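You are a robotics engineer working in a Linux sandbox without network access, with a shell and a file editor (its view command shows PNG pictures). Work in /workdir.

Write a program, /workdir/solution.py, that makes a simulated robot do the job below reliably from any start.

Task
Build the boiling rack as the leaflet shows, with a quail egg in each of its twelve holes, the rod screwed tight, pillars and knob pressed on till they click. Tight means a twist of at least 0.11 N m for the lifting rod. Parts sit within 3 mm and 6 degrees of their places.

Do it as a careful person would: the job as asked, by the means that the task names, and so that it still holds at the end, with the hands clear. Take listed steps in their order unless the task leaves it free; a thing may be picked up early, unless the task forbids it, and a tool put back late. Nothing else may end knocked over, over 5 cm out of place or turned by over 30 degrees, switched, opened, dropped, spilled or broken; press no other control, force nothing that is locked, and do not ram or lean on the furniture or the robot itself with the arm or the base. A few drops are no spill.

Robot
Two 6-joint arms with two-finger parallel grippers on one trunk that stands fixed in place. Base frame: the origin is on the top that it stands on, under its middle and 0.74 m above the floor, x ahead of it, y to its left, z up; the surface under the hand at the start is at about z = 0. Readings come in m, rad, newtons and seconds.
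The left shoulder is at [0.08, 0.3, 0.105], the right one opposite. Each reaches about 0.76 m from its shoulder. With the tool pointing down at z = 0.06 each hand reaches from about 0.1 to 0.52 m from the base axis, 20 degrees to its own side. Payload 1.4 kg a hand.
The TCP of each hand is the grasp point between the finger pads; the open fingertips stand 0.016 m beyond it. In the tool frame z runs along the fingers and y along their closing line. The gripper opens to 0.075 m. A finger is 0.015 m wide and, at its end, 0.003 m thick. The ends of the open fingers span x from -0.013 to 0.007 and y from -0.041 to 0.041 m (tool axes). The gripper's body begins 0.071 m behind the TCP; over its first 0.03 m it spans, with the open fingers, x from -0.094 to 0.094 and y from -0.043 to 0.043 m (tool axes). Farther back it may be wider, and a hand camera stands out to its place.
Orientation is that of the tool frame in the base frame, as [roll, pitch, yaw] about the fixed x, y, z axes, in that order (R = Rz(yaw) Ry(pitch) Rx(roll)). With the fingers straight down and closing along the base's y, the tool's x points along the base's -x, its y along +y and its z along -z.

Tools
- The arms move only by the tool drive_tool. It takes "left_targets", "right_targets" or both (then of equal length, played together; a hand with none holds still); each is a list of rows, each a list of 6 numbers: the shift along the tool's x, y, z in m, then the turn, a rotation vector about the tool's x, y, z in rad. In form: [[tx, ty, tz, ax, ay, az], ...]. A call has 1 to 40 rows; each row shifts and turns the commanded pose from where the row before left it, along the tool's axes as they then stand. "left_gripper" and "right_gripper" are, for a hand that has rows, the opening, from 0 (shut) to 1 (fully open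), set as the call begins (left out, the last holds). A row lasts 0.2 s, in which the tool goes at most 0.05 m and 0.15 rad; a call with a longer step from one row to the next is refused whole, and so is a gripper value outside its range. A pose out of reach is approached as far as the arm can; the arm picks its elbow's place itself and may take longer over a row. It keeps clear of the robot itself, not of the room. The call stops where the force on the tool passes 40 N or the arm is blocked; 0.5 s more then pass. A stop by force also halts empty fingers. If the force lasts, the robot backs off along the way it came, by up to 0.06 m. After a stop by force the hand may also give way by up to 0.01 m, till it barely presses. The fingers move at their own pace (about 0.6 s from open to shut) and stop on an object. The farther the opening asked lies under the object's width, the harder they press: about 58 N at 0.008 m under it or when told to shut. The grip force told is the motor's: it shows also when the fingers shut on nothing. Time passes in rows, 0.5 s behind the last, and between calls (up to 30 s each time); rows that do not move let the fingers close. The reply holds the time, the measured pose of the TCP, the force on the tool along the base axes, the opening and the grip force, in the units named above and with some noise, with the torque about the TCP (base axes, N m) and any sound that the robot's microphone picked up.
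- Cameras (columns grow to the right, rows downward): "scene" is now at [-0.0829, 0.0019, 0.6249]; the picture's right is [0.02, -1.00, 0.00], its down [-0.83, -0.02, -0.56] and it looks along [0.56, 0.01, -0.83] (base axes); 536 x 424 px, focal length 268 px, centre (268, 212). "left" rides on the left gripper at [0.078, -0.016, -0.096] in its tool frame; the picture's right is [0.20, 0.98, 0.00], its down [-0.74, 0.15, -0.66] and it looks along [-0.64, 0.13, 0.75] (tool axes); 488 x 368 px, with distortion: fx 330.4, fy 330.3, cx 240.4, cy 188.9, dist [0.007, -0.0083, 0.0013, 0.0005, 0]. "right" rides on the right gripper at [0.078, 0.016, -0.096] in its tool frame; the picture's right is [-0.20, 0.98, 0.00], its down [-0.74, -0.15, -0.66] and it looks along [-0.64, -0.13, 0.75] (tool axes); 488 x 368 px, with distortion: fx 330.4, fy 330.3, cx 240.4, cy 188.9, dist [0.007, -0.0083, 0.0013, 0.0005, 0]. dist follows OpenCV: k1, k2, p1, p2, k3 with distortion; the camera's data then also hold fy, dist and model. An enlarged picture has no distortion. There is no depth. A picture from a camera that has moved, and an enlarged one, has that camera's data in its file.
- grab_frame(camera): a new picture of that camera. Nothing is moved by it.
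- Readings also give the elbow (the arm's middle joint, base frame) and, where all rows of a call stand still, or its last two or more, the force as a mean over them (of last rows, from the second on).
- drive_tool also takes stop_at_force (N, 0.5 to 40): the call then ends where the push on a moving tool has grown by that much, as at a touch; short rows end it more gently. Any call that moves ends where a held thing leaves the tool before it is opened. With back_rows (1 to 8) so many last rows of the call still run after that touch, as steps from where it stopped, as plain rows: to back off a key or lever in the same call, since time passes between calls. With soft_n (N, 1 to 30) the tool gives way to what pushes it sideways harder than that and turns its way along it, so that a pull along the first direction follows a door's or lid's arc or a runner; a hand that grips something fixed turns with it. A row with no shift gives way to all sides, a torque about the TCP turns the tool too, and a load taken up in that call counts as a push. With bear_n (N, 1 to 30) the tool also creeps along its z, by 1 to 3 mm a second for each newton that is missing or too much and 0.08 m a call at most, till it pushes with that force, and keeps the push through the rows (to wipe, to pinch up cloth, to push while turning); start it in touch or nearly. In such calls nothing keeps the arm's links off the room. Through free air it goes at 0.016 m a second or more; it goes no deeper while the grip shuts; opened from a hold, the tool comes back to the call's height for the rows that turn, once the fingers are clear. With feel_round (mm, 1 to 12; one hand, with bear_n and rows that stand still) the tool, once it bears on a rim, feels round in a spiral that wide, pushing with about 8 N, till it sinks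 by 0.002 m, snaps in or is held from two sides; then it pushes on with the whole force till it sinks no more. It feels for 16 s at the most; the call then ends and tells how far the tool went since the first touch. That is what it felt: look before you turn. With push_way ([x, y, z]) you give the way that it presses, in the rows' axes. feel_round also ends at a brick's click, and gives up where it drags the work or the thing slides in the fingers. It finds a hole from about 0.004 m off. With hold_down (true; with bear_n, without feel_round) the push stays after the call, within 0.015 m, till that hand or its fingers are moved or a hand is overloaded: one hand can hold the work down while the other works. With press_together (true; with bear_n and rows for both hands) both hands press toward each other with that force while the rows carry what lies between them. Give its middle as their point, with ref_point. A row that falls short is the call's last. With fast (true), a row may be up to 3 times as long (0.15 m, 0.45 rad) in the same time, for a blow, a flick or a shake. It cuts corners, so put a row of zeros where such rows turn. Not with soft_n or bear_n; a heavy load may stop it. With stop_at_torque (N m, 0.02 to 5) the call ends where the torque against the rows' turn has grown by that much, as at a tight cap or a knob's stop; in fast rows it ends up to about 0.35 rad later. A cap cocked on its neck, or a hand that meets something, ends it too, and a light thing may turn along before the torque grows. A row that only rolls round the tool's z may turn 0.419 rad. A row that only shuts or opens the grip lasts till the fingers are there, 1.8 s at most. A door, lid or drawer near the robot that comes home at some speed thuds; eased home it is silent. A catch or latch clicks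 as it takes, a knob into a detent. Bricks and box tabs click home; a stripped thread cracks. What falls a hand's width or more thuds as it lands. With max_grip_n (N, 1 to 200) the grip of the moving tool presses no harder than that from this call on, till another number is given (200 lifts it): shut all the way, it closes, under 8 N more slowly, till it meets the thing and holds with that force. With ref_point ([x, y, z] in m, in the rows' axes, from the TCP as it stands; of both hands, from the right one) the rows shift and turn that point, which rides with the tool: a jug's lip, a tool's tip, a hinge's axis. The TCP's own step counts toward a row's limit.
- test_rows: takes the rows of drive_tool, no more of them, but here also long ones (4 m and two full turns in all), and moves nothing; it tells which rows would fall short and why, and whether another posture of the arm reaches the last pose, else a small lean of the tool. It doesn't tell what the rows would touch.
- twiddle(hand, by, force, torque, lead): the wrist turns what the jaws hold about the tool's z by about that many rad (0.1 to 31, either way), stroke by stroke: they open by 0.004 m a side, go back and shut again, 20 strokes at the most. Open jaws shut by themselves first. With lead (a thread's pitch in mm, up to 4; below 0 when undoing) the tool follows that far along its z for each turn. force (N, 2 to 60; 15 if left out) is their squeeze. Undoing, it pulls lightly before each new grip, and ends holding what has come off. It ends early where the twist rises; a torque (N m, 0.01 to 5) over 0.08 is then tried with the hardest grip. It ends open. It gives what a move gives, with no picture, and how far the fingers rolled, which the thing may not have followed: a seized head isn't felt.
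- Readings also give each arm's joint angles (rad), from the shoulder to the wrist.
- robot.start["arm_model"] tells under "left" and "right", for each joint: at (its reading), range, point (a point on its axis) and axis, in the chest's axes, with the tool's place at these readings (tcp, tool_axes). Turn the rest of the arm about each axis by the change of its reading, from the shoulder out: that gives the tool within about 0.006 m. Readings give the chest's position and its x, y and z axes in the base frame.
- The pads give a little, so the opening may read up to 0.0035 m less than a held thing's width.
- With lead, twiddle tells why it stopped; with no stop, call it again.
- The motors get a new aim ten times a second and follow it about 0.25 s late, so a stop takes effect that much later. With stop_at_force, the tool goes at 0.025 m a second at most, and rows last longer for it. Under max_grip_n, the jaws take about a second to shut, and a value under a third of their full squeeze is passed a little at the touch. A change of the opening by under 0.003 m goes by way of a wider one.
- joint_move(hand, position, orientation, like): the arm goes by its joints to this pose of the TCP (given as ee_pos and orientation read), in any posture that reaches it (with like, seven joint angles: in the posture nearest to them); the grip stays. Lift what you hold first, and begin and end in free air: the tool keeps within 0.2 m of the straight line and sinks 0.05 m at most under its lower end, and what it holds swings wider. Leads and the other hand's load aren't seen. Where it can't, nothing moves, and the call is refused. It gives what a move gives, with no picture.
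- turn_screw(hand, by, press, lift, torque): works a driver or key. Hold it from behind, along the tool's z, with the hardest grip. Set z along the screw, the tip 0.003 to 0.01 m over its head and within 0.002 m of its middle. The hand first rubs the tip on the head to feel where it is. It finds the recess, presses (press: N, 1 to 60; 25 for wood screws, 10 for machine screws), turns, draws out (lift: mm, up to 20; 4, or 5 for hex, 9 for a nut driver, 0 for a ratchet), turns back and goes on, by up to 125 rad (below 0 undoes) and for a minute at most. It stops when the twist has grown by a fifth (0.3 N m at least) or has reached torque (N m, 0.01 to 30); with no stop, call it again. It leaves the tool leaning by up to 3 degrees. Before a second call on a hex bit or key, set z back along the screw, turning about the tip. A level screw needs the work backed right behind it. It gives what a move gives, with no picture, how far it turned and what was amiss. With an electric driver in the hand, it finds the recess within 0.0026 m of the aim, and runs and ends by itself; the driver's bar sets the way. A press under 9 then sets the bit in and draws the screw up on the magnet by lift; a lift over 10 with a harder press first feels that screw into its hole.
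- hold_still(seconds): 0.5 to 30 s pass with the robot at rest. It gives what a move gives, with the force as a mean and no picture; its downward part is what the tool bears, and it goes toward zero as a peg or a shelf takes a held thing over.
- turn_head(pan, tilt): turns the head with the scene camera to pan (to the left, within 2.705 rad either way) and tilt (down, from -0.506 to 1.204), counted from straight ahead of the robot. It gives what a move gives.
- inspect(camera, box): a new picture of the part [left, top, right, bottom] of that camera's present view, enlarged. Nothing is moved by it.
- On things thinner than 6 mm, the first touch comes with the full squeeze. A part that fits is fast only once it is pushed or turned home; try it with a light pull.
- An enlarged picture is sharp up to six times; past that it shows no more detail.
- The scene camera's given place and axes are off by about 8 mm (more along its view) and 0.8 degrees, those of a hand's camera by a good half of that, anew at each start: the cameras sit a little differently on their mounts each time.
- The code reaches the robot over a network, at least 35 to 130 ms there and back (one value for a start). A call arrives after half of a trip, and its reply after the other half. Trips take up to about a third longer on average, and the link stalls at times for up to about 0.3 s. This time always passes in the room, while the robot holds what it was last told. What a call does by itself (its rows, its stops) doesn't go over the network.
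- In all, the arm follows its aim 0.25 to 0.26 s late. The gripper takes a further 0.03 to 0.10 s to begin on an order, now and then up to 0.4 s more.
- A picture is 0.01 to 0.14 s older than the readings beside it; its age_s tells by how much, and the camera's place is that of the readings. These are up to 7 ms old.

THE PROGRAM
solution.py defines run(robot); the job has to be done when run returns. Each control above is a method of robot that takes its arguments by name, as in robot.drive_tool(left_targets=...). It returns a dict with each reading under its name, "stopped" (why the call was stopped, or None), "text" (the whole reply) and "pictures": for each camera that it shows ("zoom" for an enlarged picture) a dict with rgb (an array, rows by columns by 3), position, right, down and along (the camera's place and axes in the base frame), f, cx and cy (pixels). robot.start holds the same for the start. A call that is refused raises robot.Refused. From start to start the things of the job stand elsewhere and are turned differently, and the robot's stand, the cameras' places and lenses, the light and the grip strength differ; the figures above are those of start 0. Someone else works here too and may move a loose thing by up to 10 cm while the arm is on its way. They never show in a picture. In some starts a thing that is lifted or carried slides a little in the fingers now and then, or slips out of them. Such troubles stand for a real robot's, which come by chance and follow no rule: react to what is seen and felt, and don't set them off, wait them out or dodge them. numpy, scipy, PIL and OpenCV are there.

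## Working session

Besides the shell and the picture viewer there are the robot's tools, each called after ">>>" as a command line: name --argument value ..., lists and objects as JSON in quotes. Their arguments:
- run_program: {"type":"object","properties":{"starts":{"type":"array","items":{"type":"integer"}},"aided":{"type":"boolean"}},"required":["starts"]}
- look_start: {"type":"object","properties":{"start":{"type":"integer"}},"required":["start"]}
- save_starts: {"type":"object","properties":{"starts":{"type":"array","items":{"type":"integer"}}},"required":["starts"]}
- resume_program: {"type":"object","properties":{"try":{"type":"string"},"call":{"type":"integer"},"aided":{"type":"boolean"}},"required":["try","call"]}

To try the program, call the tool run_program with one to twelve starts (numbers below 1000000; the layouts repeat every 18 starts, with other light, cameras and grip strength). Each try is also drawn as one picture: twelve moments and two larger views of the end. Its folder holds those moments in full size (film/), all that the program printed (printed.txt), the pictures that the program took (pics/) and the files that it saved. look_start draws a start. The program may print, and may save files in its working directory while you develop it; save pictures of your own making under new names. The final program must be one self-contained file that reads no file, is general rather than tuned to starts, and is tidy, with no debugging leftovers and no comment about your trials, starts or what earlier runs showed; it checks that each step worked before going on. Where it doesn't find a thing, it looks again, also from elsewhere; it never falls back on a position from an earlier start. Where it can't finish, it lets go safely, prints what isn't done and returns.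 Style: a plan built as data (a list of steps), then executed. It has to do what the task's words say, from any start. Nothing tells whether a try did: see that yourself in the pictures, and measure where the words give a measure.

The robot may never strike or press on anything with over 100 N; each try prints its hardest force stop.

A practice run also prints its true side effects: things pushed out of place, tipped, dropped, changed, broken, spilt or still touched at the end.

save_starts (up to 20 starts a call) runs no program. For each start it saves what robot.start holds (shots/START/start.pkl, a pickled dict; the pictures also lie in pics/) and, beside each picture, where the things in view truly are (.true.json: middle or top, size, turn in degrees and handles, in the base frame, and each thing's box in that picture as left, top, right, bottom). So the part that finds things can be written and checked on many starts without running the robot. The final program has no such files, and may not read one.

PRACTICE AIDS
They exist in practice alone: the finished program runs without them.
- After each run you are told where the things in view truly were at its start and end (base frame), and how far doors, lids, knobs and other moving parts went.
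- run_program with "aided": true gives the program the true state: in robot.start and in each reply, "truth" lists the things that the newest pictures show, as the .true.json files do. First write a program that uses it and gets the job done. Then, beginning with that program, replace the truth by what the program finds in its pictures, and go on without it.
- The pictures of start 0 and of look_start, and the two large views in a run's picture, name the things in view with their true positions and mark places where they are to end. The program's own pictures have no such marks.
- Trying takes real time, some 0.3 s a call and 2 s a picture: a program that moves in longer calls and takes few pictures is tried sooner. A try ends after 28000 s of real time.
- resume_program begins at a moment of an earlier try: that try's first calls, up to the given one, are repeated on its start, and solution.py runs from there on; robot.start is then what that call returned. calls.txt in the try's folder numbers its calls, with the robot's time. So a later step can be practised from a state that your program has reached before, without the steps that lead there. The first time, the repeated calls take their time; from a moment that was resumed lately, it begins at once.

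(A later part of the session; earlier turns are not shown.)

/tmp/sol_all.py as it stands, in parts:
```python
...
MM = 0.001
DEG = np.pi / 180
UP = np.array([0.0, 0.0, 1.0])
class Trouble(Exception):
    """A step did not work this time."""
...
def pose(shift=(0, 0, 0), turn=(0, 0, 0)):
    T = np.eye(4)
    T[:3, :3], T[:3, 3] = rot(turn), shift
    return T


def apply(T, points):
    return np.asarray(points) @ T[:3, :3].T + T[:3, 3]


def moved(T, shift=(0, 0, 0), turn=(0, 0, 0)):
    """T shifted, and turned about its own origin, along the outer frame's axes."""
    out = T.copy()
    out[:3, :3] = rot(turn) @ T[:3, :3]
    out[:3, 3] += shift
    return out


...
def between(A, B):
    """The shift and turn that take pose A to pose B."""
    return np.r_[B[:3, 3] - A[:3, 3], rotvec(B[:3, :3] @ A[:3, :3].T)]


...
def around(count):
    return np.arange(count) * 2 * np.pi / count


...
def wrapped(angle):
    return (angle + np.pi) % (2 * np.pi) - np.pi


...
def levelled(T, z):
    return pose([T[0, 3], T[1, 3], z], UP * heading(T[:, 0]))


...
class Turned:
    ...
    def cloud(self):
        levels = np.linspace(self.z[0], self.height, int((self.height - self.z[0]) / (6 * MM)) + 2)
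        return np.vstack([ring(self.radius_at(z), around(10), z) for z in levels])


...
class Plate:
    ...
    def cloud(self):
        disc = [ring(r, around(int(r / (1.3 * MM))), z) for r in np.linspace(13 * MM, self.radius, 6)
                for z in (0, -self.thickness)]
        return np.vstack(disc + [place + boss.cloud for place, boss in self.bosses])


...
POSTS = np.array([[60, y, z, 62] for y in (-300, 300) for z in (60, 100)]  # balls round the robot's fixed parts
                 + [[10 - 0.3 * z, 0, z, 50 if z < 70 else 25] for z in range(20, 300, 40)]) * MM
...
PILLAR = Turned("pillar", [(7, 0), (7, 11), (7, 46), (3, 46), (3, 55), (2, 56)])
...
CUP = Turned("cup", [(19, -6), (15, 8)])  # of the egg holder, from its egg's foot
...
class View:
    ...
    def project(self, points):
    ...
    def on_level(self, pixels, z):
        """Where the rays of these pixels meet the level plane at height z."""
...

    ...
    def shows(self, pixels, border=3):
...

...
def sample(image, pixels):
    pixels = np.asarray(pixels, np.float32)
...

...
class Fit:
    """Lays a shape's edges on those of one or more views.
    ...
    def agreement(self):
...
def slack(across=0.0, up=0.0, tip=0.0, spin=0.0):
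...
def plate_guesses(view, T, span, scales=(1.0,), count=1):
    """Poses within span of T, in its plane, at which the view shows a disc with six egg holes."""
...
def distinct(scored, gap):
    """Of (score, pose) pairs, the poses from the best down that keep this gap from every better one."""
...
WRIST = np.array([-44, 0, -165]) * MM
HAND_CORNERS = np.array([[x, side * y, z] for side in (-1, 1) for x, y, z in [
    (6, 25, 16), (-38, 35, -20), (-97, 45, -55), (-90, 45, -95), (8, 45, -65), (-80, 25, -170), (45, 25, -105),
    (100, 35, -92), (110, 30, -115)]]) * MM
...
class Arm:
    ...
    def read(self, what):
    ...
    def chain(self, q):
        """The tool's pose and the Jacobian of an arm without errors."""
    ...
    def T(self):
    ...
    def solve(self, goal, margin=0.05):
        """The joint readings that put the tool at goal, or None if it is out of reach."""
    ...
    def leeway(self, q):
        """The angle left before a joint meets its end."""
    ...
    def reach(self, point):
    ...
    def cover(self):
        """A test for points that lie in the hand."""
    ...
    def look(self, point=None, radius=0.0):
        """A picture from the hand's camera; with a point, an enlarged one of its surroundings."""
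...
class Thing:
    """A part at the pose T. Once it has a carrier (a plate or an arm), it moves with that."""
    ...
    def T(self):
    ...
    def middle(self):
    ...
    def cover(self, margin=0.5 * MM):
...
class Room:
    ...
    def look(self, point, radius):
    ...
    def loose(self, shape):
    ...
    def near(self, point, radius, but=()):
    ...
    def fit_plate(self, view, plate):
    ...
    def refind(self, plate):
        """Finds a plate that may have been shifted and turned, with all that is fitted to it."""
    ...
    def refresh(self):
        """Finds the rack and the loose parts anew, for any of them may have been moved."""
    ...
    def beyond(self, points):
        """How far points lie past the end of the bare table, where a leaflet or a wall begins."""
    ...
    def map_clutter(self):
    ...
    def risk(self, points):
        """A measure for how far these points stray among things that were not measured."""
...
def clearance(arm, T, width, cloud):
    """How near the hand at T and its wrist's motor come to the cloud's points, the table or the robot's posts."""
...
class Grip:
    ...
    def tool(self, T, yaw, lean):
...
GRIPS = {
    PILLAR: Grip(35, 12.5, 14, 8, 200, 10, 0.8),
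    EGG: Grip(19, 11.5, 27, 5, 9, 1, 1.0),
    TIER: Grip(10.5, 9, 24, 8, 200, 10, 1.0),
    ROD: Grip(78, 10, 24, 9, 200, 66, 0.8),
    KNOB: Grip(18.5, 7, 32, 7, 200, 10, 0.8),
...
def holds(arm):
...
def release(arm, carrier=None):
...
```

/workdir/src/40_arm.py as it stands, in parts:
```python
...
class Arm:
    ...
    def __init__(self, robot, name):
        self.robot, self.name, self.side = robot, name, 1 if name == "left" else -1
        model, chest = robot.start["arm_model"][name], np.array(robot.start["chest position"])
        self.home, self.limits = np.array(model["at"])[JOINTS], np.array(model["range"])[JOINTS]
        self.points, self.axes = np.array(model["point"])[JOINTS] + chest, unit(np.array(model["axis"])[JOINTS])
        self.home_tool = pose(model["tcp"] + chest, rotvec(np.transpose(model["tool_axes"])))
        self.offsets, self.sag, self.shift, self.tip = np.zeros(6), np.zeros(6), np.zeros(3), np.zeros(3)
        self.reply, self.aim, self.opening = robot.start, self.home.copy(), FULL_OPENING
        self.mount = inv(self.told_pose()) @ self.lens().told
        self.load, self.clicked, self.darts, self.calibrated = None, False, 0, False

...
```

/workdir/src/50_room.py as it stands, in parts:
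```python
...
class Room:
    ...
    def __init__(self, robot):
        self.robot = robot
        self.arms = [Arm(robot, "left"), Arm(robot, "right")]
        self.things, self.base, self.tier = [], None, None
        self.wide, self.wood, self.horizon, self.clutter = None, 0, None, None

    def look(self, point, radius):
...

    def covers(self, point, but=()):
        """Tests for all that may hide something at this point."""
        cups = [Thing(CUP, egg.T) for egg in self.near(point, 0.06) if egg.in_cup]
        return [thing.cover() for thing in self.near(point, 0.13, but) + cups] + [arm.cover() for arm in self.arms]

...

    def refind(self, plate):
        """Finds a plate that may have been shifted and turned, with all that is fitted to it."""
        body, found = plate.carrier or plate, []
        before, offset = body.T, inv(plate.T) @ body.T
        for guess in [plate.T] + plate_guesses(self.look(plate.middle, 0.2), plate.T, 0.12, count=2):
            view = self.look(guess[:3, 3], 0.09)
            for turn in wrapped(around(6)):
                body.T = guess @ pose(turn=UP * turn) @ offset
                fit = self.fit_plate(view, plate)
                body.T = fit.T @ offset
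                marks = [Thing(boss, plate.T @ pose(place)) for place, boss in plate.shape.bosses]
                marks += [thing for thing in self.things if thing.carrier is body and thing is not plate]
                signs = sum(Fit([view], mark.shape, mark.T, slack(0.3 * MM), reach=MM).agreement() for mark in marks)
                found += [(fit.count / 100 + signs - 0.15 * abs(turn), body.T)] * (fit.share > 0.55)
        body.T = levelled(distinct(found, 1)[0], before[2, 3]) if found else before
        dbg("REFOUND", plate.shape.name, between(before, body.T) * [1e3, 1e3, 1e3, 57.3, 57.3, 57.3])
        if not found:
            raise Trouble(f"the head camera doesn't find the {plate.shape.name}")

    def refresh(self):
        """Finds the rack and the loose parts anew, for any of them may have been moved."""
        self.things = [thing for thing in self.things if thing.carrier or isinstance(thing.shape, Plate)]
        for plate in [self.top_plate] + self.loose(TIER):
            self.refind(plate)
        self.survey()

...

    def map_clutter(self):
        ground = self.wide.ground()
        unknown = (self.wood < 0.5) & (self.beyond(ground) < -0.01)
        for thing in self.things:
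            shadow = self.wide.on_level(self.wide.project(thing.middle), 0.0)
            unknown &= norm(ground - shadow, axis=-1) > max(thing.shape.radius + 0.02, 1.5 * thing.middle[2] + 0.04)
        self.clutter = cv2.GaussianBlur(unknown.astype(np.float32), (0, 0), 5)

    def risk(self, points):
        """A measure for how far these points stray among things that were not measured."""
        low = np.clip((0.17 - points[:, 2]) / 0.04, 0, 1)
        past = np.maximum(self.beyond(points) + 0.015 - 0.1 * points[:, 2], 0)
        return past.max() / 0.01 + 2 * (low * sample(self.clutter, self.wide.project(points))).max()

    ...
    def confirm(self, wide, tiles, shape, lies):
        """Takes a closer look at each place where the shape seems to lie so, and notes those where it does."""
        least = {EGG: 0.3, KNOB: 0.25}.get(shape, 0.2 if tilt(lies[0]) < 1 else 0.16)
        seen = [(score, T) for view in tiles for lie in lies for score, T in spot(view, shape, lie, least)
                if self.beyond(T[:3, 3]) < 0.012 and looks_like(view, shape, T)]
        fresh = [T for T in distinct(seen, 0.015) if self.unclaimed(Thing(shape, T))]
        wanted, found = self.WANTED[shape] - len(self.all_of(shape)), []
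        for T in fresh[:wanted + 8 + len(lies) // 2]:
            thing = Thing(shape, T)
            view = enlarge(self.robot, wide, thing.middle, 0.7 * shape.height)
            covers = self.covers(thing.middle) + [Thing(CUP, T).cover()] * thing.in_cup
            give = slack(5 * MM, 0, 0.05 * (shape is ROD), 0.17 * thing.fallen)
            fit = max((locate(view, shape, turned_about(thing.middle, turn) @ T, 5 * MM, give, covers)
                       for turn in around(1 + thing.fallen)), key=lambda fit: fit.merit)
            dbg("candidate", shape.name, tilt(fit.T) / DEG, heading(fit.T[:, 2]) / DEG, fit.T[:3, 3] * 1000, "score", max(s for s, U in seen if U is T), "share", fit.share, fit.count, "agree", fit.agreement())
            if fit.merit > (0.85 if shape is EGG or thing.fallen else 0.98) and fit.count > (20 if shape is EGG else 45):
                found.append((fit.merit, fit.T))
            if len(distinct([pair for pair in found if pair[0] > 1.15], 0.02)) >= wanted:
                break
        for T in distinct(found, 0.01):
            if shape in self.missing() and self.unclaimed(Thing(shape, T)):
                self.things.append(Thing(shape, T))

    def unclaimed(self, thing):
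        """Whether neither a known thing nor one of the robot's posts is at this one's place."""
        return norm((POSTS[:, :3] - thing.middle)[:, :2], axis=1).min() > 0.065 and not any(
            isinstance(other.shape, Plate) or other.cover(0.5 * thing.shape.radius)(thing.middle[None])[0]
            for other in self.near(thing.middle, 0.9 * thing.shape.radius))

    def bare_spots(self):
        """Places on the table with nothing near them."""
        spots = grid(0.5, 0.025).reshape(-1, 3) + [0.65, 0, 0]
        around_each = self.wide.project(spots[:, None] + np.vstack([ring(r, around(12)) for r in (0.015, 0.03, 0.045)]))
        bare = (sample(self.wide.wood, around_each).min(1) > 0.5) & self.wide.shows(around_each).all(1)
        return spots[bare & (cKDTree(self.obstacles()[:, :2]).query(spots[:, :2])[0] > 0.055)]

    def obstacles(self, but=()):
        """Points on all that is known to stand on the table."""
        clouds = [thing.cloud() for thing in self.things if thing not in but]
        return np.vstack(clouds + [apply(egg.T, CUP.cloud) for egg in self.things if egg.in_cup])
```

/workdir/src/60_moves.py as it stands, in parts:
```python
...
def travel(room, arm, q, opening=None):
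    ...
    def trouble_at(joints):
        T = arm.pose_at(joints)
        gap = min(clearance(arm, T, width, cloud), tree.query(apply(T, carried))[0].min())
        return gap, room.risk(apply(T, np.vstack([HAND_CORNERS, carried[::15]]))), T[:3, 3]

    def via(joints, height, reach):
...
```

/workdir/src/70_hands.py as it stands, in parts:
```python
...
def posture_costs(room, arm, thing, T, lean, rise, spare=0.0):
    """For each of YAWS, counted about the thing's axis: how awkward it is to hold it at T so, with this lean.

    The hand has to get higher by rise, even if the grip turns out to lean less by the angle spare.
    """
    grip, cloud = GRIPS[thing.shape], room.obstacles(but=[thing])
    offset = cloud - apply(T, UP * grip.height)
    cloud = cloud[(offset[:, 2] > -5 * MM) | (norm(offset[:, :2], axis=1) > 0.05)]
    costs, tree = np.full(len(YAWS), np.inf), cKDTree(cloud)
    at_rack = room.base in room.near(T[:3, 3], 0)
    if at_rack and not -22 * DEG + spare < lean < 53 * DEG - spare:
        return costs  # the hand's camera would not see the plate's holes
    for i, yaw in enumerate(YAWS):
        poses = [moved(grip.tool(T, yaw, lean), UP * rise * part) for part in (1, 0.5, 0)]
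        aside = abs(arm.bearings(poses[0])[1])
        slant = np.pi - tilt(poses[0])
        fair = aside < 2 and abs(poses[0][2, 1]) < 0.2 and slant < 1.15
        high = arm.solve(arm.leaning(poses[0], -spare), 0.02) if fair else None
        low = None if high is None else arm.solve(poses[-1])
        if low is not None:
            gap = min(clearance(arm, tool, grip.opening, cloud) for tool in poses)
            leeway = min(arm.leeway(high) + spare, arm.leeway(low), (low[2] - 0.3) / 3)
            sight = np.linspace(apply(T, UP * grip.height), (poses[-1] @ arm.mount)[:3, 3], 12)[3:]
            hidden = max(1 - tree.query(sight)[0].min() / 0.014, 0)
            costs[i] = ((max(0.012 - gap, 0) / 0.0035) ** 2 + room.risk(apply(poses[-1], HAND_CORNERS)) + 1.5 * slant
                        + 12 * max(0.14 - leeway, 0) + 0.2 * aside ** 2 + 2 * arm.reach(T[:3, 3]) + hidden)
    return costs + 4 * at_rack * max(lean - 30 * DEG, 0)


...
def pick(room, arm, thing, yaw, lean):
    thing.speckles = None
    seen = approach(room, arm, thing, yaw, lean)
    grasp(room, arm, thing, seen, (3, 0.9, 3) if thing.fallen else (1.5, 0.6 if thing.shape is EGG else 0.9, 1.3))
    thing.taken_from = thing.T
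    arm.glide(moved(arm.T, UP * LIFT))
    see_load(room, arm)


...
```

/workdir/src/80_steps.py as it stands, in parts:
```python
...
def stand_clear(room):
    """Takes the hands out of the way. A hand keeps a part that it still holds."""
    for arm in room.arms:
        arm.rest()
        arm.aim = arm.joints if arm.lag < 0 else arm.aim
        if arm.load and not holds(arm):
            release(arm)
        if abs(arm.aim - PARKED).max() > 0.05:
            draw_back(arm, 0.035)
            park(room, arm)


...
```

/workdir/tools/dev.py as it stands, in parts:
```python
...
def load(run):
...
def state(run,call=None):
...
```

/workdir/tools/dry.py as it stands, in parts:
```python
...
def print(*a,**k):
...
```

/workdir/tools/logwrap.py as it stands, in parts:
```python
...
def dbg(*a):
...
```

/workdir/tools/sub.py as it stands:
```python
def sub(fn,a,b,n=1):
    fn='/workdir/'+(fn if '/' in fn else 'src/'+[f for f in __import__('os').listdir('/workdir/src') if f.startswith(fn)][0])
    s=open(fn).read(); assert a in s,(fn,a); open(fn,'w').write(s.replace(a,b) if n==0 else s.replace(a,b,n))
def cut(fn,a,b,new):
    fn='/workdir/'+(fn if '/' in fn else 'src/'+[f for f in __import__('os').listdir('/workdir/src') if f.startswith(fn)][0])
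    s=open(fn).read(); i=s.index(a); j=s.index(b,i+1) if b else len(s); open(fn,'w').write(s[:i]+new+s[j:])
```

View /tmp/m.png

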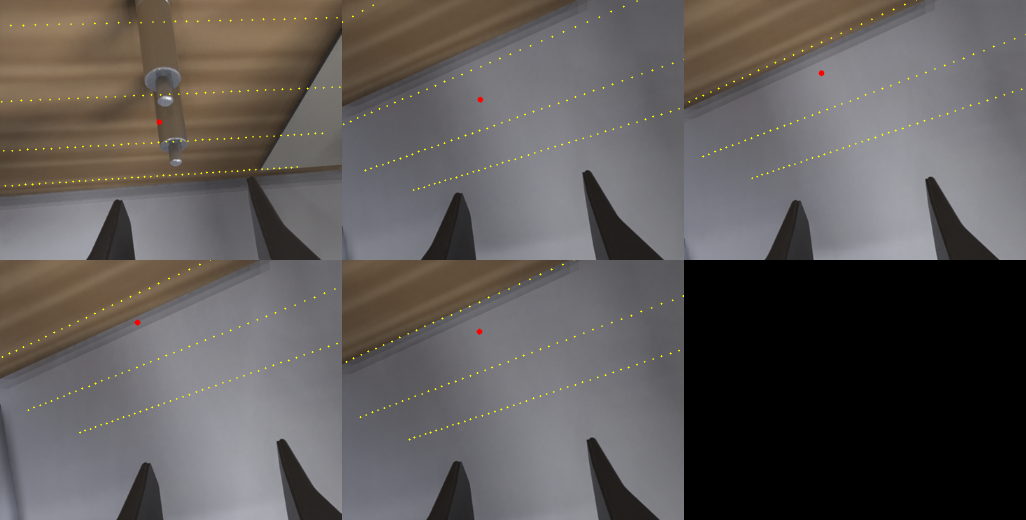

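```bash
cd /workdir && export OMP_NUM_THREADS=1 && cat > /tmp/a.py <<'E'
exec(open('/workdir/tools/dev.py').read())
for d in sorted(glob.glob('runs/01[7-9]_*')+glob.glob('runs/02*')):
    try: L=pickle.load(open(d+'/log.pkl','rb'))
    except Exception as e: continue
    for h in ('left','right'):
        qs=[(r[h+'_joint angles'][3],i) for i,(n,k,r,*_) in enumerate(L) if h+'_joint angles' in r]
        low=[x for x in qs if x[0]<0.62]
        if low: print(d,h,len(low),low[:12])
room=state('022_start57',240); arm=room.arms[1]; print(arm.limits.T)
th=room.loose(PILLAR)[0]
for lean in (30,36,42,48,54):
    print(lean,[arm.solve(moved(GRIPS[PILLAR].tool(th.T,345*DEG,lean*DEG),UP*u),0.02) for u in (0,0.051)])
for e in (0,0.1,0.2,0.3,0.4,0.5,0.6,0.7):
    q=np.array([0,1.1,e,1.17,1.57,0]); print(e,norm(apply(arm.chain(q)[0],WRIST)-arm.points[1]))
E
python3 /tmp/a.py
```

```text
runs/019_start37 right 2 [(0.304, 189), (0.304, 190)]
runs/019_start41 left 6 [(0.279, 132), (0.279, 133), (0.419, 138), (0.41, 139), (0.539, 150), (0.531, 151)]
runs/019_start41 right 2 [(0.552, 622), (0.59, 633)]
runs/019_start43 right 4 [(0.344, 158), (0.332, 159), (0.389, 882), (0.51, 897)]
runs/021_start40 right 3 [(0.517, 90), (0.517, 91), (0.539, 177)]
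runs/021_start47 right 2 [(0.456, 83), (0.456, 84)]
runs/021_start48 left 1 [(0.576, 605)]
runs/021_start51 right 2 [(0.459, 83), (0.443, 84)]
runs/021_start55 right 2 [(0.325, 126), (0.325, 127)]
runs/022_start57 right 24 [(0.34, 98), (0.274, 99), (0.389, 179), (0.37, 180), (0.344, 241), (0.325, 244), (0.326, 245), (0.517, 246), (0.459, 287), (0.459, 290), (0.459, 291), (0.585, 292)]
runs/022_start58 right 3 [(0.592, 90), (0.592, 91), (0.501, 156)]
runs/022_start62 right 3 [(0.585, 76), (0.586, 77), (0.576, 135)]
runs/022_start63 right 2 [(0.291, 90), (0.29, 91)]
runs/022_start67 right 2 [(0.588, 84), (0.585, 85)]
runs/022_start73 right 2 [(0.478, 89), (0.478, 90)]
runs/022_start80 right 3 [(0.511, 151), (0.506, 152), (0.611, 205)]
[[-2.583 -1.536  0.035 -1.536  0.035 -2.059]
 [ 3.019  2.059  3.054  1.536  3.107  2.059]]
30 [None, None]
36 [array([0.01 , 0.955, 0.815, 0.822, 1.746, 0.133]), array([0.01 , 1.07 , 0.388, 1.134, 1.746, 0.133])]
42 [array([0.018, 0.825, 1.104, 0.561, 1.773, 0.123]), array([0.018, 0.822, 0.908, 0.76 , 1.773, 0.123])]
48 [array([0.027, 0.74 , 1.314, 0.331, 1.799, 0.109]), array([0.027, 0.706, 1.168, 0.511, 1.799, 0.109])]
54 [array([0.036, 0.683, 1.485, 0.113, 1.825, 0.092]), array([0.036, 0.628, 1.367, 0.286, 1.825, 0.092])]
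0 0.5385488381776758
0.1 0.5374131422420644
0.2 0.5349347050811595
0.3 0.5311197286553118
0.4 0.525977759700498
0.5 0.519521666190806
0.6 0.5117676056413523
0.7 0.502734985359066
```

```bash
cd /workdir && export OMP_NUM_THREADS=1 && cp -r src /tmp/src_022 && cat > /tmp/e.py <<'E'
exec(open('/workdir/tools/sub.py').read())
sub('40','''        self.points, self.axes = np.array(model["point"])''','''        self.limits[2, 0] = 0.55  # a straighter elbow doesn't hold steady
        self.points, self.axes = np.array(model["point"])''')
sub('70','arm.leeway(low), (low[2] - 0.3) / 3)','arm.leeway(low), (low[2] - 0.4) / 3)')
sub('70','''            costs[i] = ((max(0.012 - gap, 0) / 0.0035) ** 2 + room.risk(apply(poses[-1], HAND_CORNERS)) + 1.5 * slant
                        + 12 * max(0.14 - leeway, 0) + 0.2 * aside ** 2 + 2 * arm.reach(T[:3, 3]) + hidden)
''','''            repeats = sum(norm(between(old, poses[-1]) * [15, 15, 15, 1, 1, 1]) < 0.4 for old in room.grips_tried)
            costs[i] = ((max(0.012 - gap, 0) / 0.0035) ** 2 + room.risk(apply(poses[-1], HAND_CORNERS)) + 1.5 * slant
                        + 12 * max(0.14 - leeway, 0) + 0.2 * aside ** 2 + 2 * arm.reach(T[:3, 3]) + hidden + repeats)
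''')
sub('70','''    thing.speckles = None
    seen = approach''','''    thing.speckles = None
    room.grips_tried.append(GRIPS[thing.shape].tool(thing.T, yaw, lean))
    seen = approach''')
sub('50','''        self.things, self.base, self.tier = [], None, None
        self.wide, self.wood, self.horizon, self.clutter = None, 0, None, None
''','''        self.things, self.cups, self.grips_tried, self.base, self.tier = [], [], [], None, None
        self.wide, self.wood, self.explained, self.horizon, self.clutter = None, 0, False, None, None
''')
sub('50','''        cups = [Thing(CUP, egg.T) for egg in self.near(point, 0.06) if egg.in_cup]
''','''        cups = [cup for cup in self.cups if norm((cup.middle - point)[:2]) < 0.075]
''')
cut('50','    def map_clutter(self):','    def risk(self','''    def map_clutter(self):
        """Marks, with a margin, where the head camera sees something other than wood, parts or the robot's feet."""
        ground = self.wide.ground()
        for thing in self.things:
            shadow = self.wide.on_level(self.wide.project(thing.middle), 0.0)
            self.explained |= norm(ground - shadow, axis=-1) < max(thing.shape.radius + 0.02, 1.5 * thing.middle[2] + 0.04)
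        unknown = (self.wood < 0.5) & ~self.explained & (self.beyond(ground) < -0.01) & (ground[..., 0] > 0.14)
        unknown = cv2.morphologyEx(unknown.astype(np.uint8), cv2.MORPH_OPEN, np.ones((3, 3)))
        angle = cv2.distanceTransform(1 - unknown, cv2.DIST_L2, 3) / self.wide.focal[0]
        self.clutter = np.clip((0.045 - angle) / 0.025, 0, 1).astype(np.float32)

''')
sub('50','0.01 + 2 * (low * sample','0.01 + 3 * (low * sample')
sub('50','''                self.things.append(Thing(shape, T))
''','''                self.things.append(Thing(shape, T))
                if self.things[-1].in_cup:
                    self.cups = [cup for cup in self.cups if norm((cup.T - T)[:3, 3]) > 0.02] + [Thing(CUP, T)]
''')
sub('50','''        bare = (sample(self.wide.wood, around_each).min(1) > 0.5) & self.wide.shows(around_each).all(1)
''','''        bare = (sample(self.wide.wood - self.clutter, around_each).min(1) > 0.5) & self.wide.shows(around_each).all(1)
''')
sub('50','''        clouds = [thing.cloud() for thing in self.things if thing not in but]
        return np.vstack(clouds + [apply(egg.T, CUP.cloud) for egg in self.things if egg.in_cup])
''','''        return np.vstack([thing.cloud() for thing in self.things + self.cups if thing not in but])
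''')
sub('60','''        gap = min(clearance(arm, T, width, cloud), tree.query(apply(T, carried))[0].min())
        return gap, room.risk(apply(T, np.vstack([HAND_CORNERS, carried[::15]]))), T[:3, 3]
''','''        outline = apply(T, np.vstack([HAND_CORNERS, carried[::15]]))
        gap = min(clearance(arm, T, width, cloud), tree.query(apply(T, carried))[0].min(), outline[:, 2].min() - 0.017)
        return gap, room.risk(outline), T[:3, 3]
''')
sub('80','''        if arm.load and not holds(arm):
            release(arm)
''','''        if arm.load and not holds(arm):
            arm.load.T = levelled(arm.load.T, arm.load.taken_from[2, 3])
            release(arm)
''')
E
python3 /tmp/e.py; cat src/20*.py | sed -n 1,150p; cat tools/survey.py tools/dry.py; grep -l "left the tool" runs/*/printed.txt
```

```text
# ---------------------------------------------------------------- the shapes of the parts

class Turned:
    """A solid of revolution about z, given as (radius, height) corners in mm from the foot up."""

    def __init__(self, name, profile):
        self.name = name
        self.r, self.z = np.array(profile, float).T * MM
        self.height, self.radius = self.z[-1], self.r.max()

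    def radius_at(self, z):
        return np.interp(z, self.z + np.arange(len(self.z)) * 1e-9, self.r)

    def contains(self, points, margin=0.0):
        z = points[..., 2]
        return ((z > self.z[0] - margin) & (z < self.height + margin)
                & (np.hypot(points[..., 0], points[..., 1]) < self.radius_at(z) + margin))

    def edges(self, eye, step):
        """Points on the outline and on the creases as seen from eye, and the edges' directions there."""
        points, ways = [], []
        for r0, z0, r1, z1 in zip(self.r, self.z, self.r[1:], self.z[1:]):
            if z1 - z0 < 1e-6:
                continue
            cosine = (r0 + (r1 - r0) / (z1 - z0) * (eye[2] - z0)) / max(np.hypot(*eye[:2]), 1e-9)
            count = int((z1 - z0) / step)
            for side in (-1, 1) if abs(cosine) < 1 and count else ():
                angle = heading(eye) + side * np.arccos(cosine)
                low, high = ring(r0, angle, z0), ring(r1, angle, z1)
                points.append(low + np.outer((np.arange(count) + 0.5) / count, high - low))
                ways.append(np.tile(unit(high - low), (count, 1)))
        for r, z in zip(self.r, self.z):
            angles = around(int(2 * np.pi * r / step) + 1)
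            points.append(ring(r, angles, z))
            ways.append(ring(1, angles + np.pi / 2))
        points, ways = np.vstack(points), np.vstack(ways)
        seen = ~self.contains(sight_lines(points, eye, 0.7 * MM, 60), -0.1 * MM).any(1)
        return points[seen], ways[seen]

    @cached_property
    def cloud(self):
        levels = np.linspace(self.z[0], self.height, int((self.height - self.z[0]) / (6 * MM)) + 2)
        return np.vstack([ring(self.radius_at(z), around(10), z) for z in levels])


class Egg(Turned):
    """An egg on its pointed end: an ellipsoid that tapers toward the foot."""

    def __init__(self, name, radius, height, taper):
        up = np.sin(np.linspace(-np.pi / 2, np.pi / 2, 121))
        super().__init__(name, np.c_[radius * np.sqrt(1 - up ** 2) * (1 + taper * up), height / 2 * (1 + up)])
        self.facing = np.arctan2(-np.gradient(self.r), np.gradient(self.z))

    def surface(self, normals):
        r, z = (np.interp(np.arcsin(normals[:, 2]), self.facing, values) for values in (self.r, self.z))
        return ring(r, heading(normals.T), z)

    def edges(self, eye, step):
        sight = eye - UP * self.height / 2
        outward = apply(along([0, 0, 0], unit(sight)), ring(1, around(int(2 * np.pi * self.radius / step))))
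        return self.surface(unit(outward + sight * self.radius / (sight @ sight))), np.cross(unit(sight), outward)


class Plate:
    """A perforated disc of the rack, with its origin in the middle of its upper face."""
    radius, thickness, height = 78 * MM, 3 * MM, 0.0

    def __init__(self, name, more_holes, bosses):
        self.name, self.bosses = name, bosses
        six = around(6)
        drains = np.vstack([ring(26 * MM, six + 30 * DEG), ring(69 * MM, six - 9 * DEG), ring(69 * MM, six + 9 * DEG)])
        self.holes = [(p, 10.5 * MM) for p in EGG_HOLES] + [(p, 2.75 * MM) for p in drains] + more_holes

    def contains(self, points, margin=0.0):
        z = points[..., 2]
        inside = (z < 0) & (z > -self.thickness - margin) & (norm(points[..., :2], axis=-1) < self.radius + margin)
        for place, boss in self.bosses:
            inside |= boss.contains(points - place, margin)
        return inside

    def edges(self, eye, step):
        """Points on the rims of the holes and of the disc; seen from above, the metal lies right of each way."""
        points, ways = [], []
        for centre, radius in self.holes + [(np.zeros(3), -self.radius)]:
            angles = around(120 if radius < 0 else max(10, int(2 * np.pi * radius / max(step, 2 * MM))))
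            points.append(centre + ring(radius, angles))
            ways.append(ring(1, angles + np.pi / 2))
        points, ways = np.vstack(points), np.vstack(ways)
        seen = ~self.contains(sight_lines(points, eye, 2 * MM, 25), 0.5 * MM).any(1)
        return points[seen], ways[seen]

    @cached_property
    def cloud(self):
        disc = [ring(r, around(int(r / (1.3 * MM))), z) for r in np.linspace(13 * MM, self.radius, 6)
                for z in (0, -self.thickness)]
        return np.vstack(disc + [place + boss.cloud for place, boss in self.bosses])


def sight_lines(points, eye, step, count):
    """For each point, count samples on its way toward the eye."""
    return points[:, None] + unit(eye - points)[:, None] * (np.arange(1, count + 1) * step)[:, None]


def hand_distance(points, width, side):
    """Roughly how far points in the tool frame are from the fingers, the gripper's body and its camera."""
    x, y, z = np.moveaxis(points, -1, 0) / MM
    levels = [-70, -55, -40, -20, -5, 16]
    back = np.interp(z, levels, [-97, -97, -58, -38, -25, -4])
    inner = np.interp(z, levels, [5, 4.5, 3.5, 2.3, 1.2, 0]) + width / MM / 2
    outer = np.interp(z, levels, [30, 30, 24, 15, 9, 3]) + width / MM / 2

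    def outside(*gaps):
        gaps = np.array(gaps)
        return norm(np.maximum(gaps, 0), axis=0) + np.minimum(gaps.max(0), 0)

    finger = outside(np.maximum(x - 6.5, 0.7 * (back - x)), np.maximum(inner - abs(y), abs(y) - outer),
                     abs(z + 27) - 43)
    body = outside(abs(x + 44) - 52, abs(y) - 45, abs(z + 80) - 15)
    wrist = outside(np.hypot(x + 44, y) - 40, abs(z + 150) - 55)
    bar = outside(abs(x - 30) - 55, abs(y + 10 * side) - 16, abs(z + 122) - 18)
    camera = norm([x - 87, y + 18 * side, z + 107], axis=0) - 23
    return np.min([finger, body, wrist, bar, camera], 0) * MM


POSTS = np.array([[60, y, z, 62] for y in (-300, 300) for z in (60, 100)]  # balls round the robot's fixed parts
                 + [[10 - 0.3 * z, 0, z, 50 if z < 70 else 25] for z in range(20, 300, 40)]) * MM
EGG_HOLES = ring(48 * MM, around(6))
PEG_PLACES = ring(68 * MM, around(3) + 90 * DEG)
PEG = Turned("peg", [(3, 0), (3, 9), (2, 10)])
STUD = Turned("stud", [(3, 0), (3, 15), (2, 16)])
HUB = Turned("hub", [(12, 0), (12, 16.7)])
BASE = Plate("base", [], [(place, PEG) for place in PEG_PLACES] + [(np.zeros(3), STUD)])
TIER = Plate("upper tier", [(place, 3.9 * MM) for place in PEG_PLACES], [(np.zeros(3), HUB)])
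PILLAR = Turned("pillar", [(7, 0), (7, 11), (7, 46), (3, 46), (3, 55), (2, 56)])
ROD = Turned("rod", [(6.5, 0), (6.5, 19), (6.5, 66), (12, 66), (12, 82), (5, 82), (5, 115), (3, 115), (3, 124), (2, 125)])
KNOB = Turned("knob", [(11, 0), (11, 14), (16, 14), (16, 23), (12, 26)])
EGG = Egg("egg", 13.24, 33.6, 0.135)
CUP = Turned("cup", [(19, -6), (15, 8)])  # of the egg holder, from its egg's foot

BASE_TOP = 15 * MM  # heights over the table
BOARD_TOP = 8 * MM
EGG_IN_CUP = 5.7 * MM

EGG_SEATS = EGG_HOLES - UP * 8 * MM  # places of a part's origin on the part that holds it
TIER_SEAT = UP * 49 * MM
KNOB_SEAT = UP * 115 * MM
EGG_PLACES = np.vstack([EGG_SEATS, EGG_SEATS + TIER_SEAT])
THREAD, PITCH, TIGHT = 5.5 * MM, 1 * MM, 0.11


exec(open('/workdir/tools/dev.py').read()); exec(open('/workdir/tools/mosaic.py').read())
import time
np.set_printoptions(precision=0)
for s in map(int,sys.argv[1:]):
    rb=Mosaic(s); room=Room(rb); t0=time.time()
    for a in room.arms: a.reply=rb.L[2][2]; a.aim=a.joints
    print('START',s)
    room.level(); room.map_table(); room.search(room.wide); room.map_clutter()
    print('RESULT',s,'missing',[x.name for x in room.missing()],'pics',rb.n,'cpu',round(time.time()-t0))
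    for k in ("smooth", "blueness", "greyness", "edge_maps", "wood"): room.wide.__dict__.pop(k, None)
    class P(pickle.Pickler):
        def persistent_id(self,o):
            if o is rb: return 'robot'
            if isinstance(o,(Turned,Plate)): return next(k for k,v in globals().items() if v is o and k.isupper())
            if isinstance(o,type) and globals().get(o.__name__) is o and o.__module__=='__main__': return o.__name__
    P(open(f'/tmp/room{s}.pkl','wb')).dump(room)
# crude offline run of the plan: perfect arms and perfect sight, on rooms found by tools/survey.py
exec(open('/workdir/tools/dev.py').read()); exec(open('/workdir/tools/mosaic.py').read())
import time,traceback
np.set_printoptions(precision=2)
QUIET=('line up','pick error','gripped','set in','press','PRESSED','LEFT','EGG LEFT','TIER','rod left','MOUNTED','saved','STROKE left','fine','TIGHT')
VERB=os.environ.get('V')
def dbg(*a):
    if a[0] in QUIET or (a[0]=='plan' and not VERB): return
    print("  ",*[round(float(x),2) if isinstance(x,(float,np.floating)) else x for x in a])
def dbg_truth(*a): pass
_print=print
def print(*a,**k):
    if not str(a[:1]).startswith("('Not done: an egg"): _print(*a,**k)
def load_room(s):
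    rb=Mosaic(s)
    class U(pickle.Unpickler):
        def persistent_load(self,k): return rb if k=='robot' else globals()[k]
    return U(open(f'/tmp/room{s}.pkl','rb')).load()
def drive(self,path,stride=0.045,opening=None,**o):
    r=self.reply=dict(self.reply)
    for q in path:
        if self.leeway(q)<0: print('   LIMIT',self.name,q)
    if len(path): self.aim=np.array(path[-1],float)
    q=np.zeros(7); q[JOINTS]=self.aim; r[self.name+'_joint angles']=q
    if opening is not None:
        self.opening=opening
        if opening==0: opening=GRIPS[min([t for t in ROOM.things if t.shape in GRIPS],key=lambda t:norm(apply(t.T,UP*GRIPS[t.shape].height)-apply(self.T,GRIPS[t.shape].pinch))).shape].width-2*MM
        r[self.name+'_width']=opening
    self.clicked=bool(self.load and self.load.shape in (PILLAR,KNOB) and any(norm(apply(ROOM.base.T,p)-self.load.T[:3,3])<4*MM for p in [*PEG_PLACES,KNOB_SEAT])); return True
Arm.drive=drive
def see(room,arm,thing,T,span,tip=0): return T
def track_rack(room,arm,rough=False): return np.eye(4)
Room.see_plate=lambda self,p:p.T
_stroke=stroke; N=[0]
def stroke(room,arm,span,tw):
    start=arm.T; swing(arm,moved(start,-UP*(arm.slop+4*MM)),arm.load.middle,np.linspace(0,span,9)); swing(arm,moved(start,-UP*MM),arm.load.middle,[span]); N[0]+=1; return N[0]%4==0
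_pick=pick
def pick(room,arm,thing,yaw,lean): _pick(room,arm,thing,yaw,lean)
_choose=choose
def choose(room,shape,seat):
    w=_choose(room,shape,seat); print(f'{shape.name[0]}{w.arm.name[0].upper()}{w.lean/DEG:.0f}:{w.cost:.1f}{"*" if norm(w.goal-room.base.T@seat)>1e-6 else ""}',end=' '); return w
if __name__=='__main__':
  for s in map(int,sys.argv[1:]):
    ROOM=room=load_room(s); t0=time.time(); print('START',s)
    for a in room.arms: a.calibrated=True; a.drive([PARKED])
    for words,action,args in PLAN[1:]:
        try: action(room,*args)
        except Trouble as e: print('\nTROUBLE',words,e); break
        except Exception: traceback.print_exc(); break
    print('\ncpu',round(time.time()-t0))
runs/011_start0/printed.txt
runs/012_start0/printed.txt
runs/022_start58/printed.txt
runs/022_start70/printed.txt
```

```bash
cd /workdir && export OMP_NUM_THREADS=1 && grep -B4 -A3 "left the tool" runs/012_start0/printed.txt | cut -c1-200 | head -20; sed -n 111,316p src/30*.py; (python3 tools/survey.py 18 19 20 21 22 23 24 25 26 > /tmp/s1.txt 2>&1 &) ; (python3 tools/survey.py 27 28 29 30 31 32 33 34 35 > /tmp/s2.txt 2>&1 &)
```

```text
  213: pick error [-0.62 -0.6  -1.06]
  215: see egg share 0.467 79 off [-0.73  0.55  5.17 -0.01  0.01 -0.58]
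  215: pick error [0.41 0.17 0.14]
  216: gripped 29.8 6.7
   [217 drive_tool] stopped in row 4 (left hand): the held thing left the tool; the commanded pose is now the measured one
  218: load egg share 0.393 53 moved [-0.92  1.29  4.07  0.   -0.    0.08] pinch [-0.2   1.5  14.08]
  218: TRUTH fresh quail egg [0.212, 0.295, 0.023] yaw 76.0 tilt 89 [0.005, 0.041] LEAN 3
  220: load egg share 0.326 46 moved [ 2.59 -1.82 -3.82  0.01  0.01  1.04] pinch [ 2.36  0.03 10.25]
class Outline:
    """The edges of a shape that a view shows, given things that may hide them."""

    def __init__(self, view, shape, T, covers=(), spacing=3):
        self.view, self.shape = view, shape
        points, ways = shape.edges(apply(inv(T), view.eye), max(spacing / view.scale(T[:3, 3]), 0.5 * MM))
        seen = view.shows(view.project(apply(T, points)))
        lines = sight_lines(apply(T, points), view.eye, 2 * MM, 110) if covers else None
        for cover in covers:
            seen[seen] &= ~cover(lines[seen]).any(1)
        self.points, self.ways = points[seen], ways[seen]

    def pixels(self, T):
        return self.view.project(apply(T, self.points))

    def normals(self, T):
        way = unit(self.view.project(apply(T, self.points + 1e-4 * self.ways)) - self.pixels(T))
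        return np.c_[-way[:, 1], way[:, 0]]

    def directions(self, T):
        return np.round(heading(self.normals(T).T) / np.pi * 8).astype(int) % 8

    def score(self, T, shifts):
        """How well the picture's edges agree with the outline, for each of these shifts of the shape."""
        middle = apply(T, self.points.mean(0))
        offsets = self.view.project(middle + shifts) - self.view.project(middle)
        at = np.clip(np.round(self.pixels(T) + offsets[:, None]).astype(int), 0, self.view.size - 1)
        return self.view.edge_maps[self.directions(T), at[..., 1], at[..., 0]].mean(1)

    def search(self, T, reach):
        """The picture's edge next to each point: its pixel, the normal and a weight."""
        pixels, normals = self.pixels(T), self.normals(T)
        steps = np.arange(-reach - 1, reach + 1.01, 0.5)
        line = pixels[:, None] + steps[:, None] * normals[:, None]
        if isinstance(self.shape, Plate):
            profile = sample(self.view.greyness, line)
            slope = (profile[:, 2:] - profile[:, :-2]) / 8
        else:
            aside = (normals[:, ::-1] * [1, -1])[:, None]
            profile = sum(sample(self.view.smooth, line + k * aside) for k in (-1, 0, 1)) / 3
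            slope = norm(profile[:, 2:] - profile[:, :-2], axis=-1) / np.clip(np.median(profile) / 14, 3, 8)
        steps = steps[2:-2]
        before, here, after = slope[:, :-2], slope[:, 1:-1], slope[:, 2:]
        peaks = np.where((here >= before) & (here >= after) & (here > 0.25), here, 0)
        best = np.arange(len(pixels)), np.argmax(np.sqrt(peaks) * (1 - 0.6 * (steps / reach) ** 2), 1)
        bend = np.minimum(before[best] - 2 * here[best] + after[best], -1e-6)
        offset = steps[best[1]] + 0.25 * np.clip((before[best] - after[best]) / bend, -1, 1)
        return pixels + normals * offset[:, None], normals, np.minimum(peaks[best], 1)


class Fit:
    """Lays a shape's edges on those of one or more views.

    slack gives how far the pose may lie from the expected one: three shifts and three turns, in the
    room's axes. T is the fitted pose, share the part of the edges that was found, count their number.
    """

    def __init__(self, views, shape, T, slack, covers=(), reach=2 * MM, expected=None):
        self.T, self.share, self.count = T, 0.0, 0
        self.outlines = [o for o in (Outline(v, shape, T, covers) for v in views) if len(o.points) > 8]
        if not self.outlines:
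            return
        expected = T if expected is None else expected
        prior = np.r_[1 / np.maximum(slack, 1e-6) ** 2, 30]
        swell = 0.0
        for part in (1, 0.7, 0.45, 0.25, 0, 0):
            reaches = [max(2, round(part * reach * o.view.scale(self.T[:3, 3]))) for o in self.outlines]
            found = [o.search(self.T, r) for o, r in zip(self.outlines, reaches)]
            targets, normals, strength = (np.concatenate(each) for each in zip(*found))
            width = np.repeat(reaches, [len(o.points) for o in self.outlines]) / 4
            for _ in range(4):
                error = np.sum((targets - self.pixels(self.T)) * normals, 1) - swell
                slopes = np.c_[self.slopes(normals), np.full(len(error), float(isinstance(shape, Plate)))]
                weight = strength / (1 + (error / width) ** 2) ** 2
                self.information = slopes.T @ (slopes * weight[:, None]) + np.diag(prior)
                pull = slopes.T @ (weight * error) - prior * np.r_[between(expected, self.T), swell]
                step = np.linalg.solve(self.information, pull)
                self.T, swell = moved(self.T, step[:3], step[3:6]), swell + step[6]
        self.matched = (strength > 0) & (abs(error) < 0.8)
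        self.count, self.share = int(self.matched.sum()), float(self.matched.mean())

    def pixels(self, T):
        return np.vstack([outline.pixels(T) for outline in self.outlines])

    def agreement(self):
        return float(np.mean([outline.score(self.T, np.zeros((1, 3))) for outline in self.outlines] or [0]))

    @cached_property
    def merit(self):
        return self.share + self.agreement()

    def slopes(self, normals):
        here = self.pixels(self.T)
        return np.transpose([np.sum((self.pixels(moved(self.T, d[:3], d[3:])) - here) * normals, 1) / 1e-5
                             for d in np.eye(6) * 1e-5])


def slack(across=0.0, up=0.0, tip=0.0, spin=0.0):
    return np.array([across, across, up, tip, tip, spin])


def ticks(span, step):
    return np.arange(-round(span / step), round(span / step) + 1) * step


def grid(span, step, first=(1, 0, 0), second=(0, 1, 0)):
    return ticks(span, step)[None, :, None] * np.array(first) + ticks(span, step)[:, None, None] * np.array(second)


def locate(view, shape, T, span, give, covers=()):
    """Fits a shape that lies within span of the pose T, from coarse to fine. give is the fit's slack."""
    coarse = view.reduced(2200 / view.scale(T[:3, 3]))
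    outline, guess = Outline(coarse, shape, T, covers, 2), T
    if len(outline.points) > 8:
        shifts = grid(span, 0.5 * MM, *(view.T[:3, :2].T if give[2] else np.eye(3)[:2])).reshape(-1, 3)
        middle = apply(T, UP * shape.height / 2)
        starts = [(turned_about(middle, spin) @ T, depth * unit(middle - view.eye))
                  for spin in ticks(give[5], 0.043) for depth in ticks(give[2], 3.5 * MM)]
        start, shift = divmod(np.argmax([outline.score(moved(*each), shifts) for each in starts]), len(shifts))
        T, depth = starts[start]
        guess = moved(T, depth + shifts[shift])
    fits = []
    for fit in (Fit([coarse], shape, guess, give, covers, 1.3 * MM), Fit([view], shape, T, give, covers, 1 * MM)):
        for _ in range(2):
            fit = Fit([view], shape, fit.T, give, covers, 0.5 * MM, expected=moved(T, fit.T[:3, 3] - T[:3, 3]))
            fits.append(fit)
    return max(fits, key=lambda fit: fit.share)


def plate_guesses(view, T, span, scales=(1.0,), count=1):
    """Poses within span of T, in its plane, at which the view shows a disc with six egg holes."""
    cell, half = 2 * MM, 50
    plan = sample(np.sqrt(np.maximum(view.greyness, 0) + 10), view.project(apply(T, grid(span + half * cell, cell))))

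    def band(image):
        return cv2.GaussianBlur(image, (0, 0), 1) - cv2.GaussianBlur(image, (0, 0), 4)

    plan, found = band(plan), []
    for scale in scales:
        for angle in np.arange(-30, 30, 5) * DEG:
            cells = apply(pose(turn=-UP * angle), grid(half * cell, cell)) / scale
            metal = (norm(cells, axis=-1) < Plate.radius) & (norm(cells[:, :, None] - EGG_HOLES, axis=-1).min(-1) > 10.5 * MM)
            match = cv2.matchTemplate(plan, band(metal.astype(np.float32)), cv2.TM_CCORR_NORMED)
            for _ in range(count):
                _, value, _, at = cv2.minMaxLoc(match)
                cv2.circle(match, at, half, 0, -1)
                guess = T @ pose([*(np.array(at) - len(match) // 2) * cell, 0], UP * angle)
                guess[:3, 3] = view.eye + (guess[:3, 3] - view.eye) / scale
                found.append((value, guess))
    return distinct(found, 0.1)[:count]


def locate_plate(view, shape, T, span, covers):
    """Fits a plate that lies within span of the pose T."""
    if span > 10 * MM:
        T = plate_guesses(view, T, span, (0.9, 0.95, 1, 1.05, 1.1))[0]
        T = Fit([view], shape, T, slack(0.03, 0.03, 0.12, 0.12), covers, 6 * MM).T
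    fits, give = [], slack(0.01, 0.01, 0.04, 0.05)
    for shift in sorted(grid(8 * MM, 4 * MM, *view.T[:3, :2].T).reshape(-1, 3), key=norm)[:21]:
        guess = Fit([view], shape, moved(T, shift), give, covers, 5 * MM).T
        fits.append(Fit([view], shape, guess, give, covers, 1.5 * MM))
        if fits[-1].share > 0.7:
            break
    return max(fits, key=lambda fit: fit.share)


def distinct(scored, gap):
    """Of (score, pose) pairs, the poses from the best down that keep this gap from every better one."""
    kept = []
    for _, T in sorted(scored, key=lambda pair: -pair[0]):
        if all(norm(T[:3, 3] - other[:3, 3]) > gap for other in kept):
            kept.append(T)
    return kept


class Speckles:
    """The pattern on an egg's shell, which shows how the egg has turned since."""

    def __init__(self, view, T):
        self.pivot = UP * 0.54 * EGG.height
        flat = grid(0.8, 0.05).reshape(-1, 3)
        flat = flat[norm(flat, axis=1) < 0.8]
        sight = along([0, 0, 0], unit(apply(inv(T), view.eye) - self.pivot))
        self.points = EGG.surface(apply(sight, flat + np.outer(np.sqrt(1 - norm(flat, axis=1) ** 2), UP)))
        self.shades = unit(sample(self.pattern(view, T), view.project(apply(T, self.points))))

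    @staticmethod
    def pattern(view, T):
        millimetre = view.scale(T[:3, 3]) * MM
        mask = np.zeros(view.rgb.shape[:2], np.float32)
        cv2.fillConvexPoly(mask, cv2.convexHull(Outline(view, EGG, T).pixels(T).astype(np.int32)), 1)
        mask = cv2.erode(mask, np.ones((5, 5)))
        fine, coarse = (cv2.GaussianBlur(np.log(view.smooth[..., 1] + 10) * mask, (0, 0), width * millimetre)
                        / (cv2.GaussianBlur(mask, (0, 0), width * millimetre) + 1e-6) for width in (0.35, 1.2))
        return np.tanh((fine - coarse) / 0.04) * mask

    def match(self, view, T):
        """The pose T, turned till the pattern agrees best with the view, and how well it agrees."""
        pattern, pivot = self.pattern(view, T), apply(T, self.pivot)
        for span, step in [(20, 4), (3, 1), (0.6, 0.3)]:
            turns = Rotation.from_rotvec(np.stack(np.meshgrid(*[ticks(span, step) * DEG] * 3), -1).reshape(-1, 3))
            spokes = (apply(T, self.points) - pivot) @ turns.inv().as_matrix()
            agreement = unit(sample(pattern, view.project(pivot + spokes))) @ self.shades
            T = pose(pivot, turns[np.argmax(agreement)].as_rotvec()) @ pose(-pivot) @ T
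        return T, agreement.max()
```

```bash
cd /workdir && export OMP_NUM_THREADS=1 && cat > /tmp/e.py <<'E'
exec(open('/workdir/tools/sub.py').read())
cut('50','    def refind(self, plate):','    def refresh(self):','''    def refind(self, plate, span):
        """Looks for a plate that may have been shifted and turned, with all that is fitted to it. Tells if found."""
        body, found = plate.carrier or plate, []
        before, offset = body.T, inv(plate.T) @ body.T
        guesses = [plate.T] + plate_guesses(self.look(plate.middle, span + 0.08), plate.T, span, count=2)
        for guess in [guess for guess in guesses if not self.on_plate(guess[:3, 3], but=[plate, body])]:
            view = self.look(guess[:3, 3], 0.09)
            for turn in wrapped(around(6)):
                body.T = guess @ pose(turn=UP * turn) @ offset
                fit = self.fit_plate(view, plate)
                body.T = fit.T @ offset
                marks = [Thing(boss, plate.T @ pose(place)) for place, boss in plate.shape.bosses]
                marks += [thing for thing in self.things if thing.carrier is body and thing is not plate]
                signs = sum(Fit([view], mark.shape, mark.T, slack(0.3 * MM), reach=MM).agreement() for mark in marks)
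                found += [(fit.count / 100 + signs - 0.15 * abs(turn), body.T)] * (fit.share > 0.55)
        body.T = levelled(distinct(found, 1)[0], before[2, 3]) if found else before
        dbg("REFOUND", plate.shape.name, between(before, body.T) * [1e3, 1e3, 1e3, 57.3, 57.3, 57.3])
        return bool(found)

''')
sub('50','''            self.refind(plate)
''','''            if not any(self.refind(plate, span) for span in (0.12, 0.3)):
                raise Trouble(f"the head camera doesn't find the {plate.shape.name}")
''')
sub('50','''    def covers(self, point''','''    def on_plate(self, point, but=()):
        return any(isinstance(thing.shape, Plate) for thing in self.near(point, 5 * MM, but))

    def covers(self, point''')
sub('50','''        return norm((POSTS[:, :3] - thing.middle)[:, :2], axis=1).min() > 0.065 and not any(
            isinstance(other.shape, Plate) or other.cover(0.5 * thing.shape.radius)(thing.middle[None])[0]
            for other in self.near(thing.middle, 0.9 * thing.shape.radius))
''','''        middle, radius = thing.middle, thing.shape.radius
        return not (norm((POSTS[:, :3] - middle)[:, :2], axis=1).min() < 0.065 or self.on_plate(middle)
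                    or any(other.cover(radius / 2)(middle[None])[0] for other in self.near(middle, 0.9 * radius)))
''')
E
python3 /tmp/e.py; sleep 400; grep -h RESULT /tmp/s1.txt /tmp/s2.txt; tail -3 /tmp/s1.txt | cut -c1-200
```

```text
RESULT 18 missing [] pics 31 cpu 17
RESULT 19 missing [] pics 44 cpu 61
RESULT 20 missing [] pics 39 cpu 23
RESULT 21 missing [] pics 31 cpu 17
RESULT 22 missing [] pics 31 cpu 16
RESULT 23 missing ['rod'] pics 85 cpu 213
RESULT 27 missing [] pics 31 cpu 17
RESULT 28 missing [] pics 31 cpu 18
RESULT 29 missing [] pics 32 cpu 19
RESULT 30 missing [] pics 31 cpu 19
RESULT 31 missing [] pics 31 cpu 18
RESULT 32 missing [] pics 31 cpu 18
RESULT 33 missing [] pics 31 cpu 16
RESULT 34 missing [] pics 40 cpu 56
RESULT 35 missing [] pics 35 cpu 22
   candidate egg 0.0 -126.806 [231. 223.   6.] score 0.577 share 0.863 44 agree 0.625
   candidate egg 0.0 158.986 [ 239. -120.    6.] score 0.551 share 0.962 51 agree 0.609
   candidate egg 0.0 132.446 [ 244. -220.    6.] score 0.537 share
```

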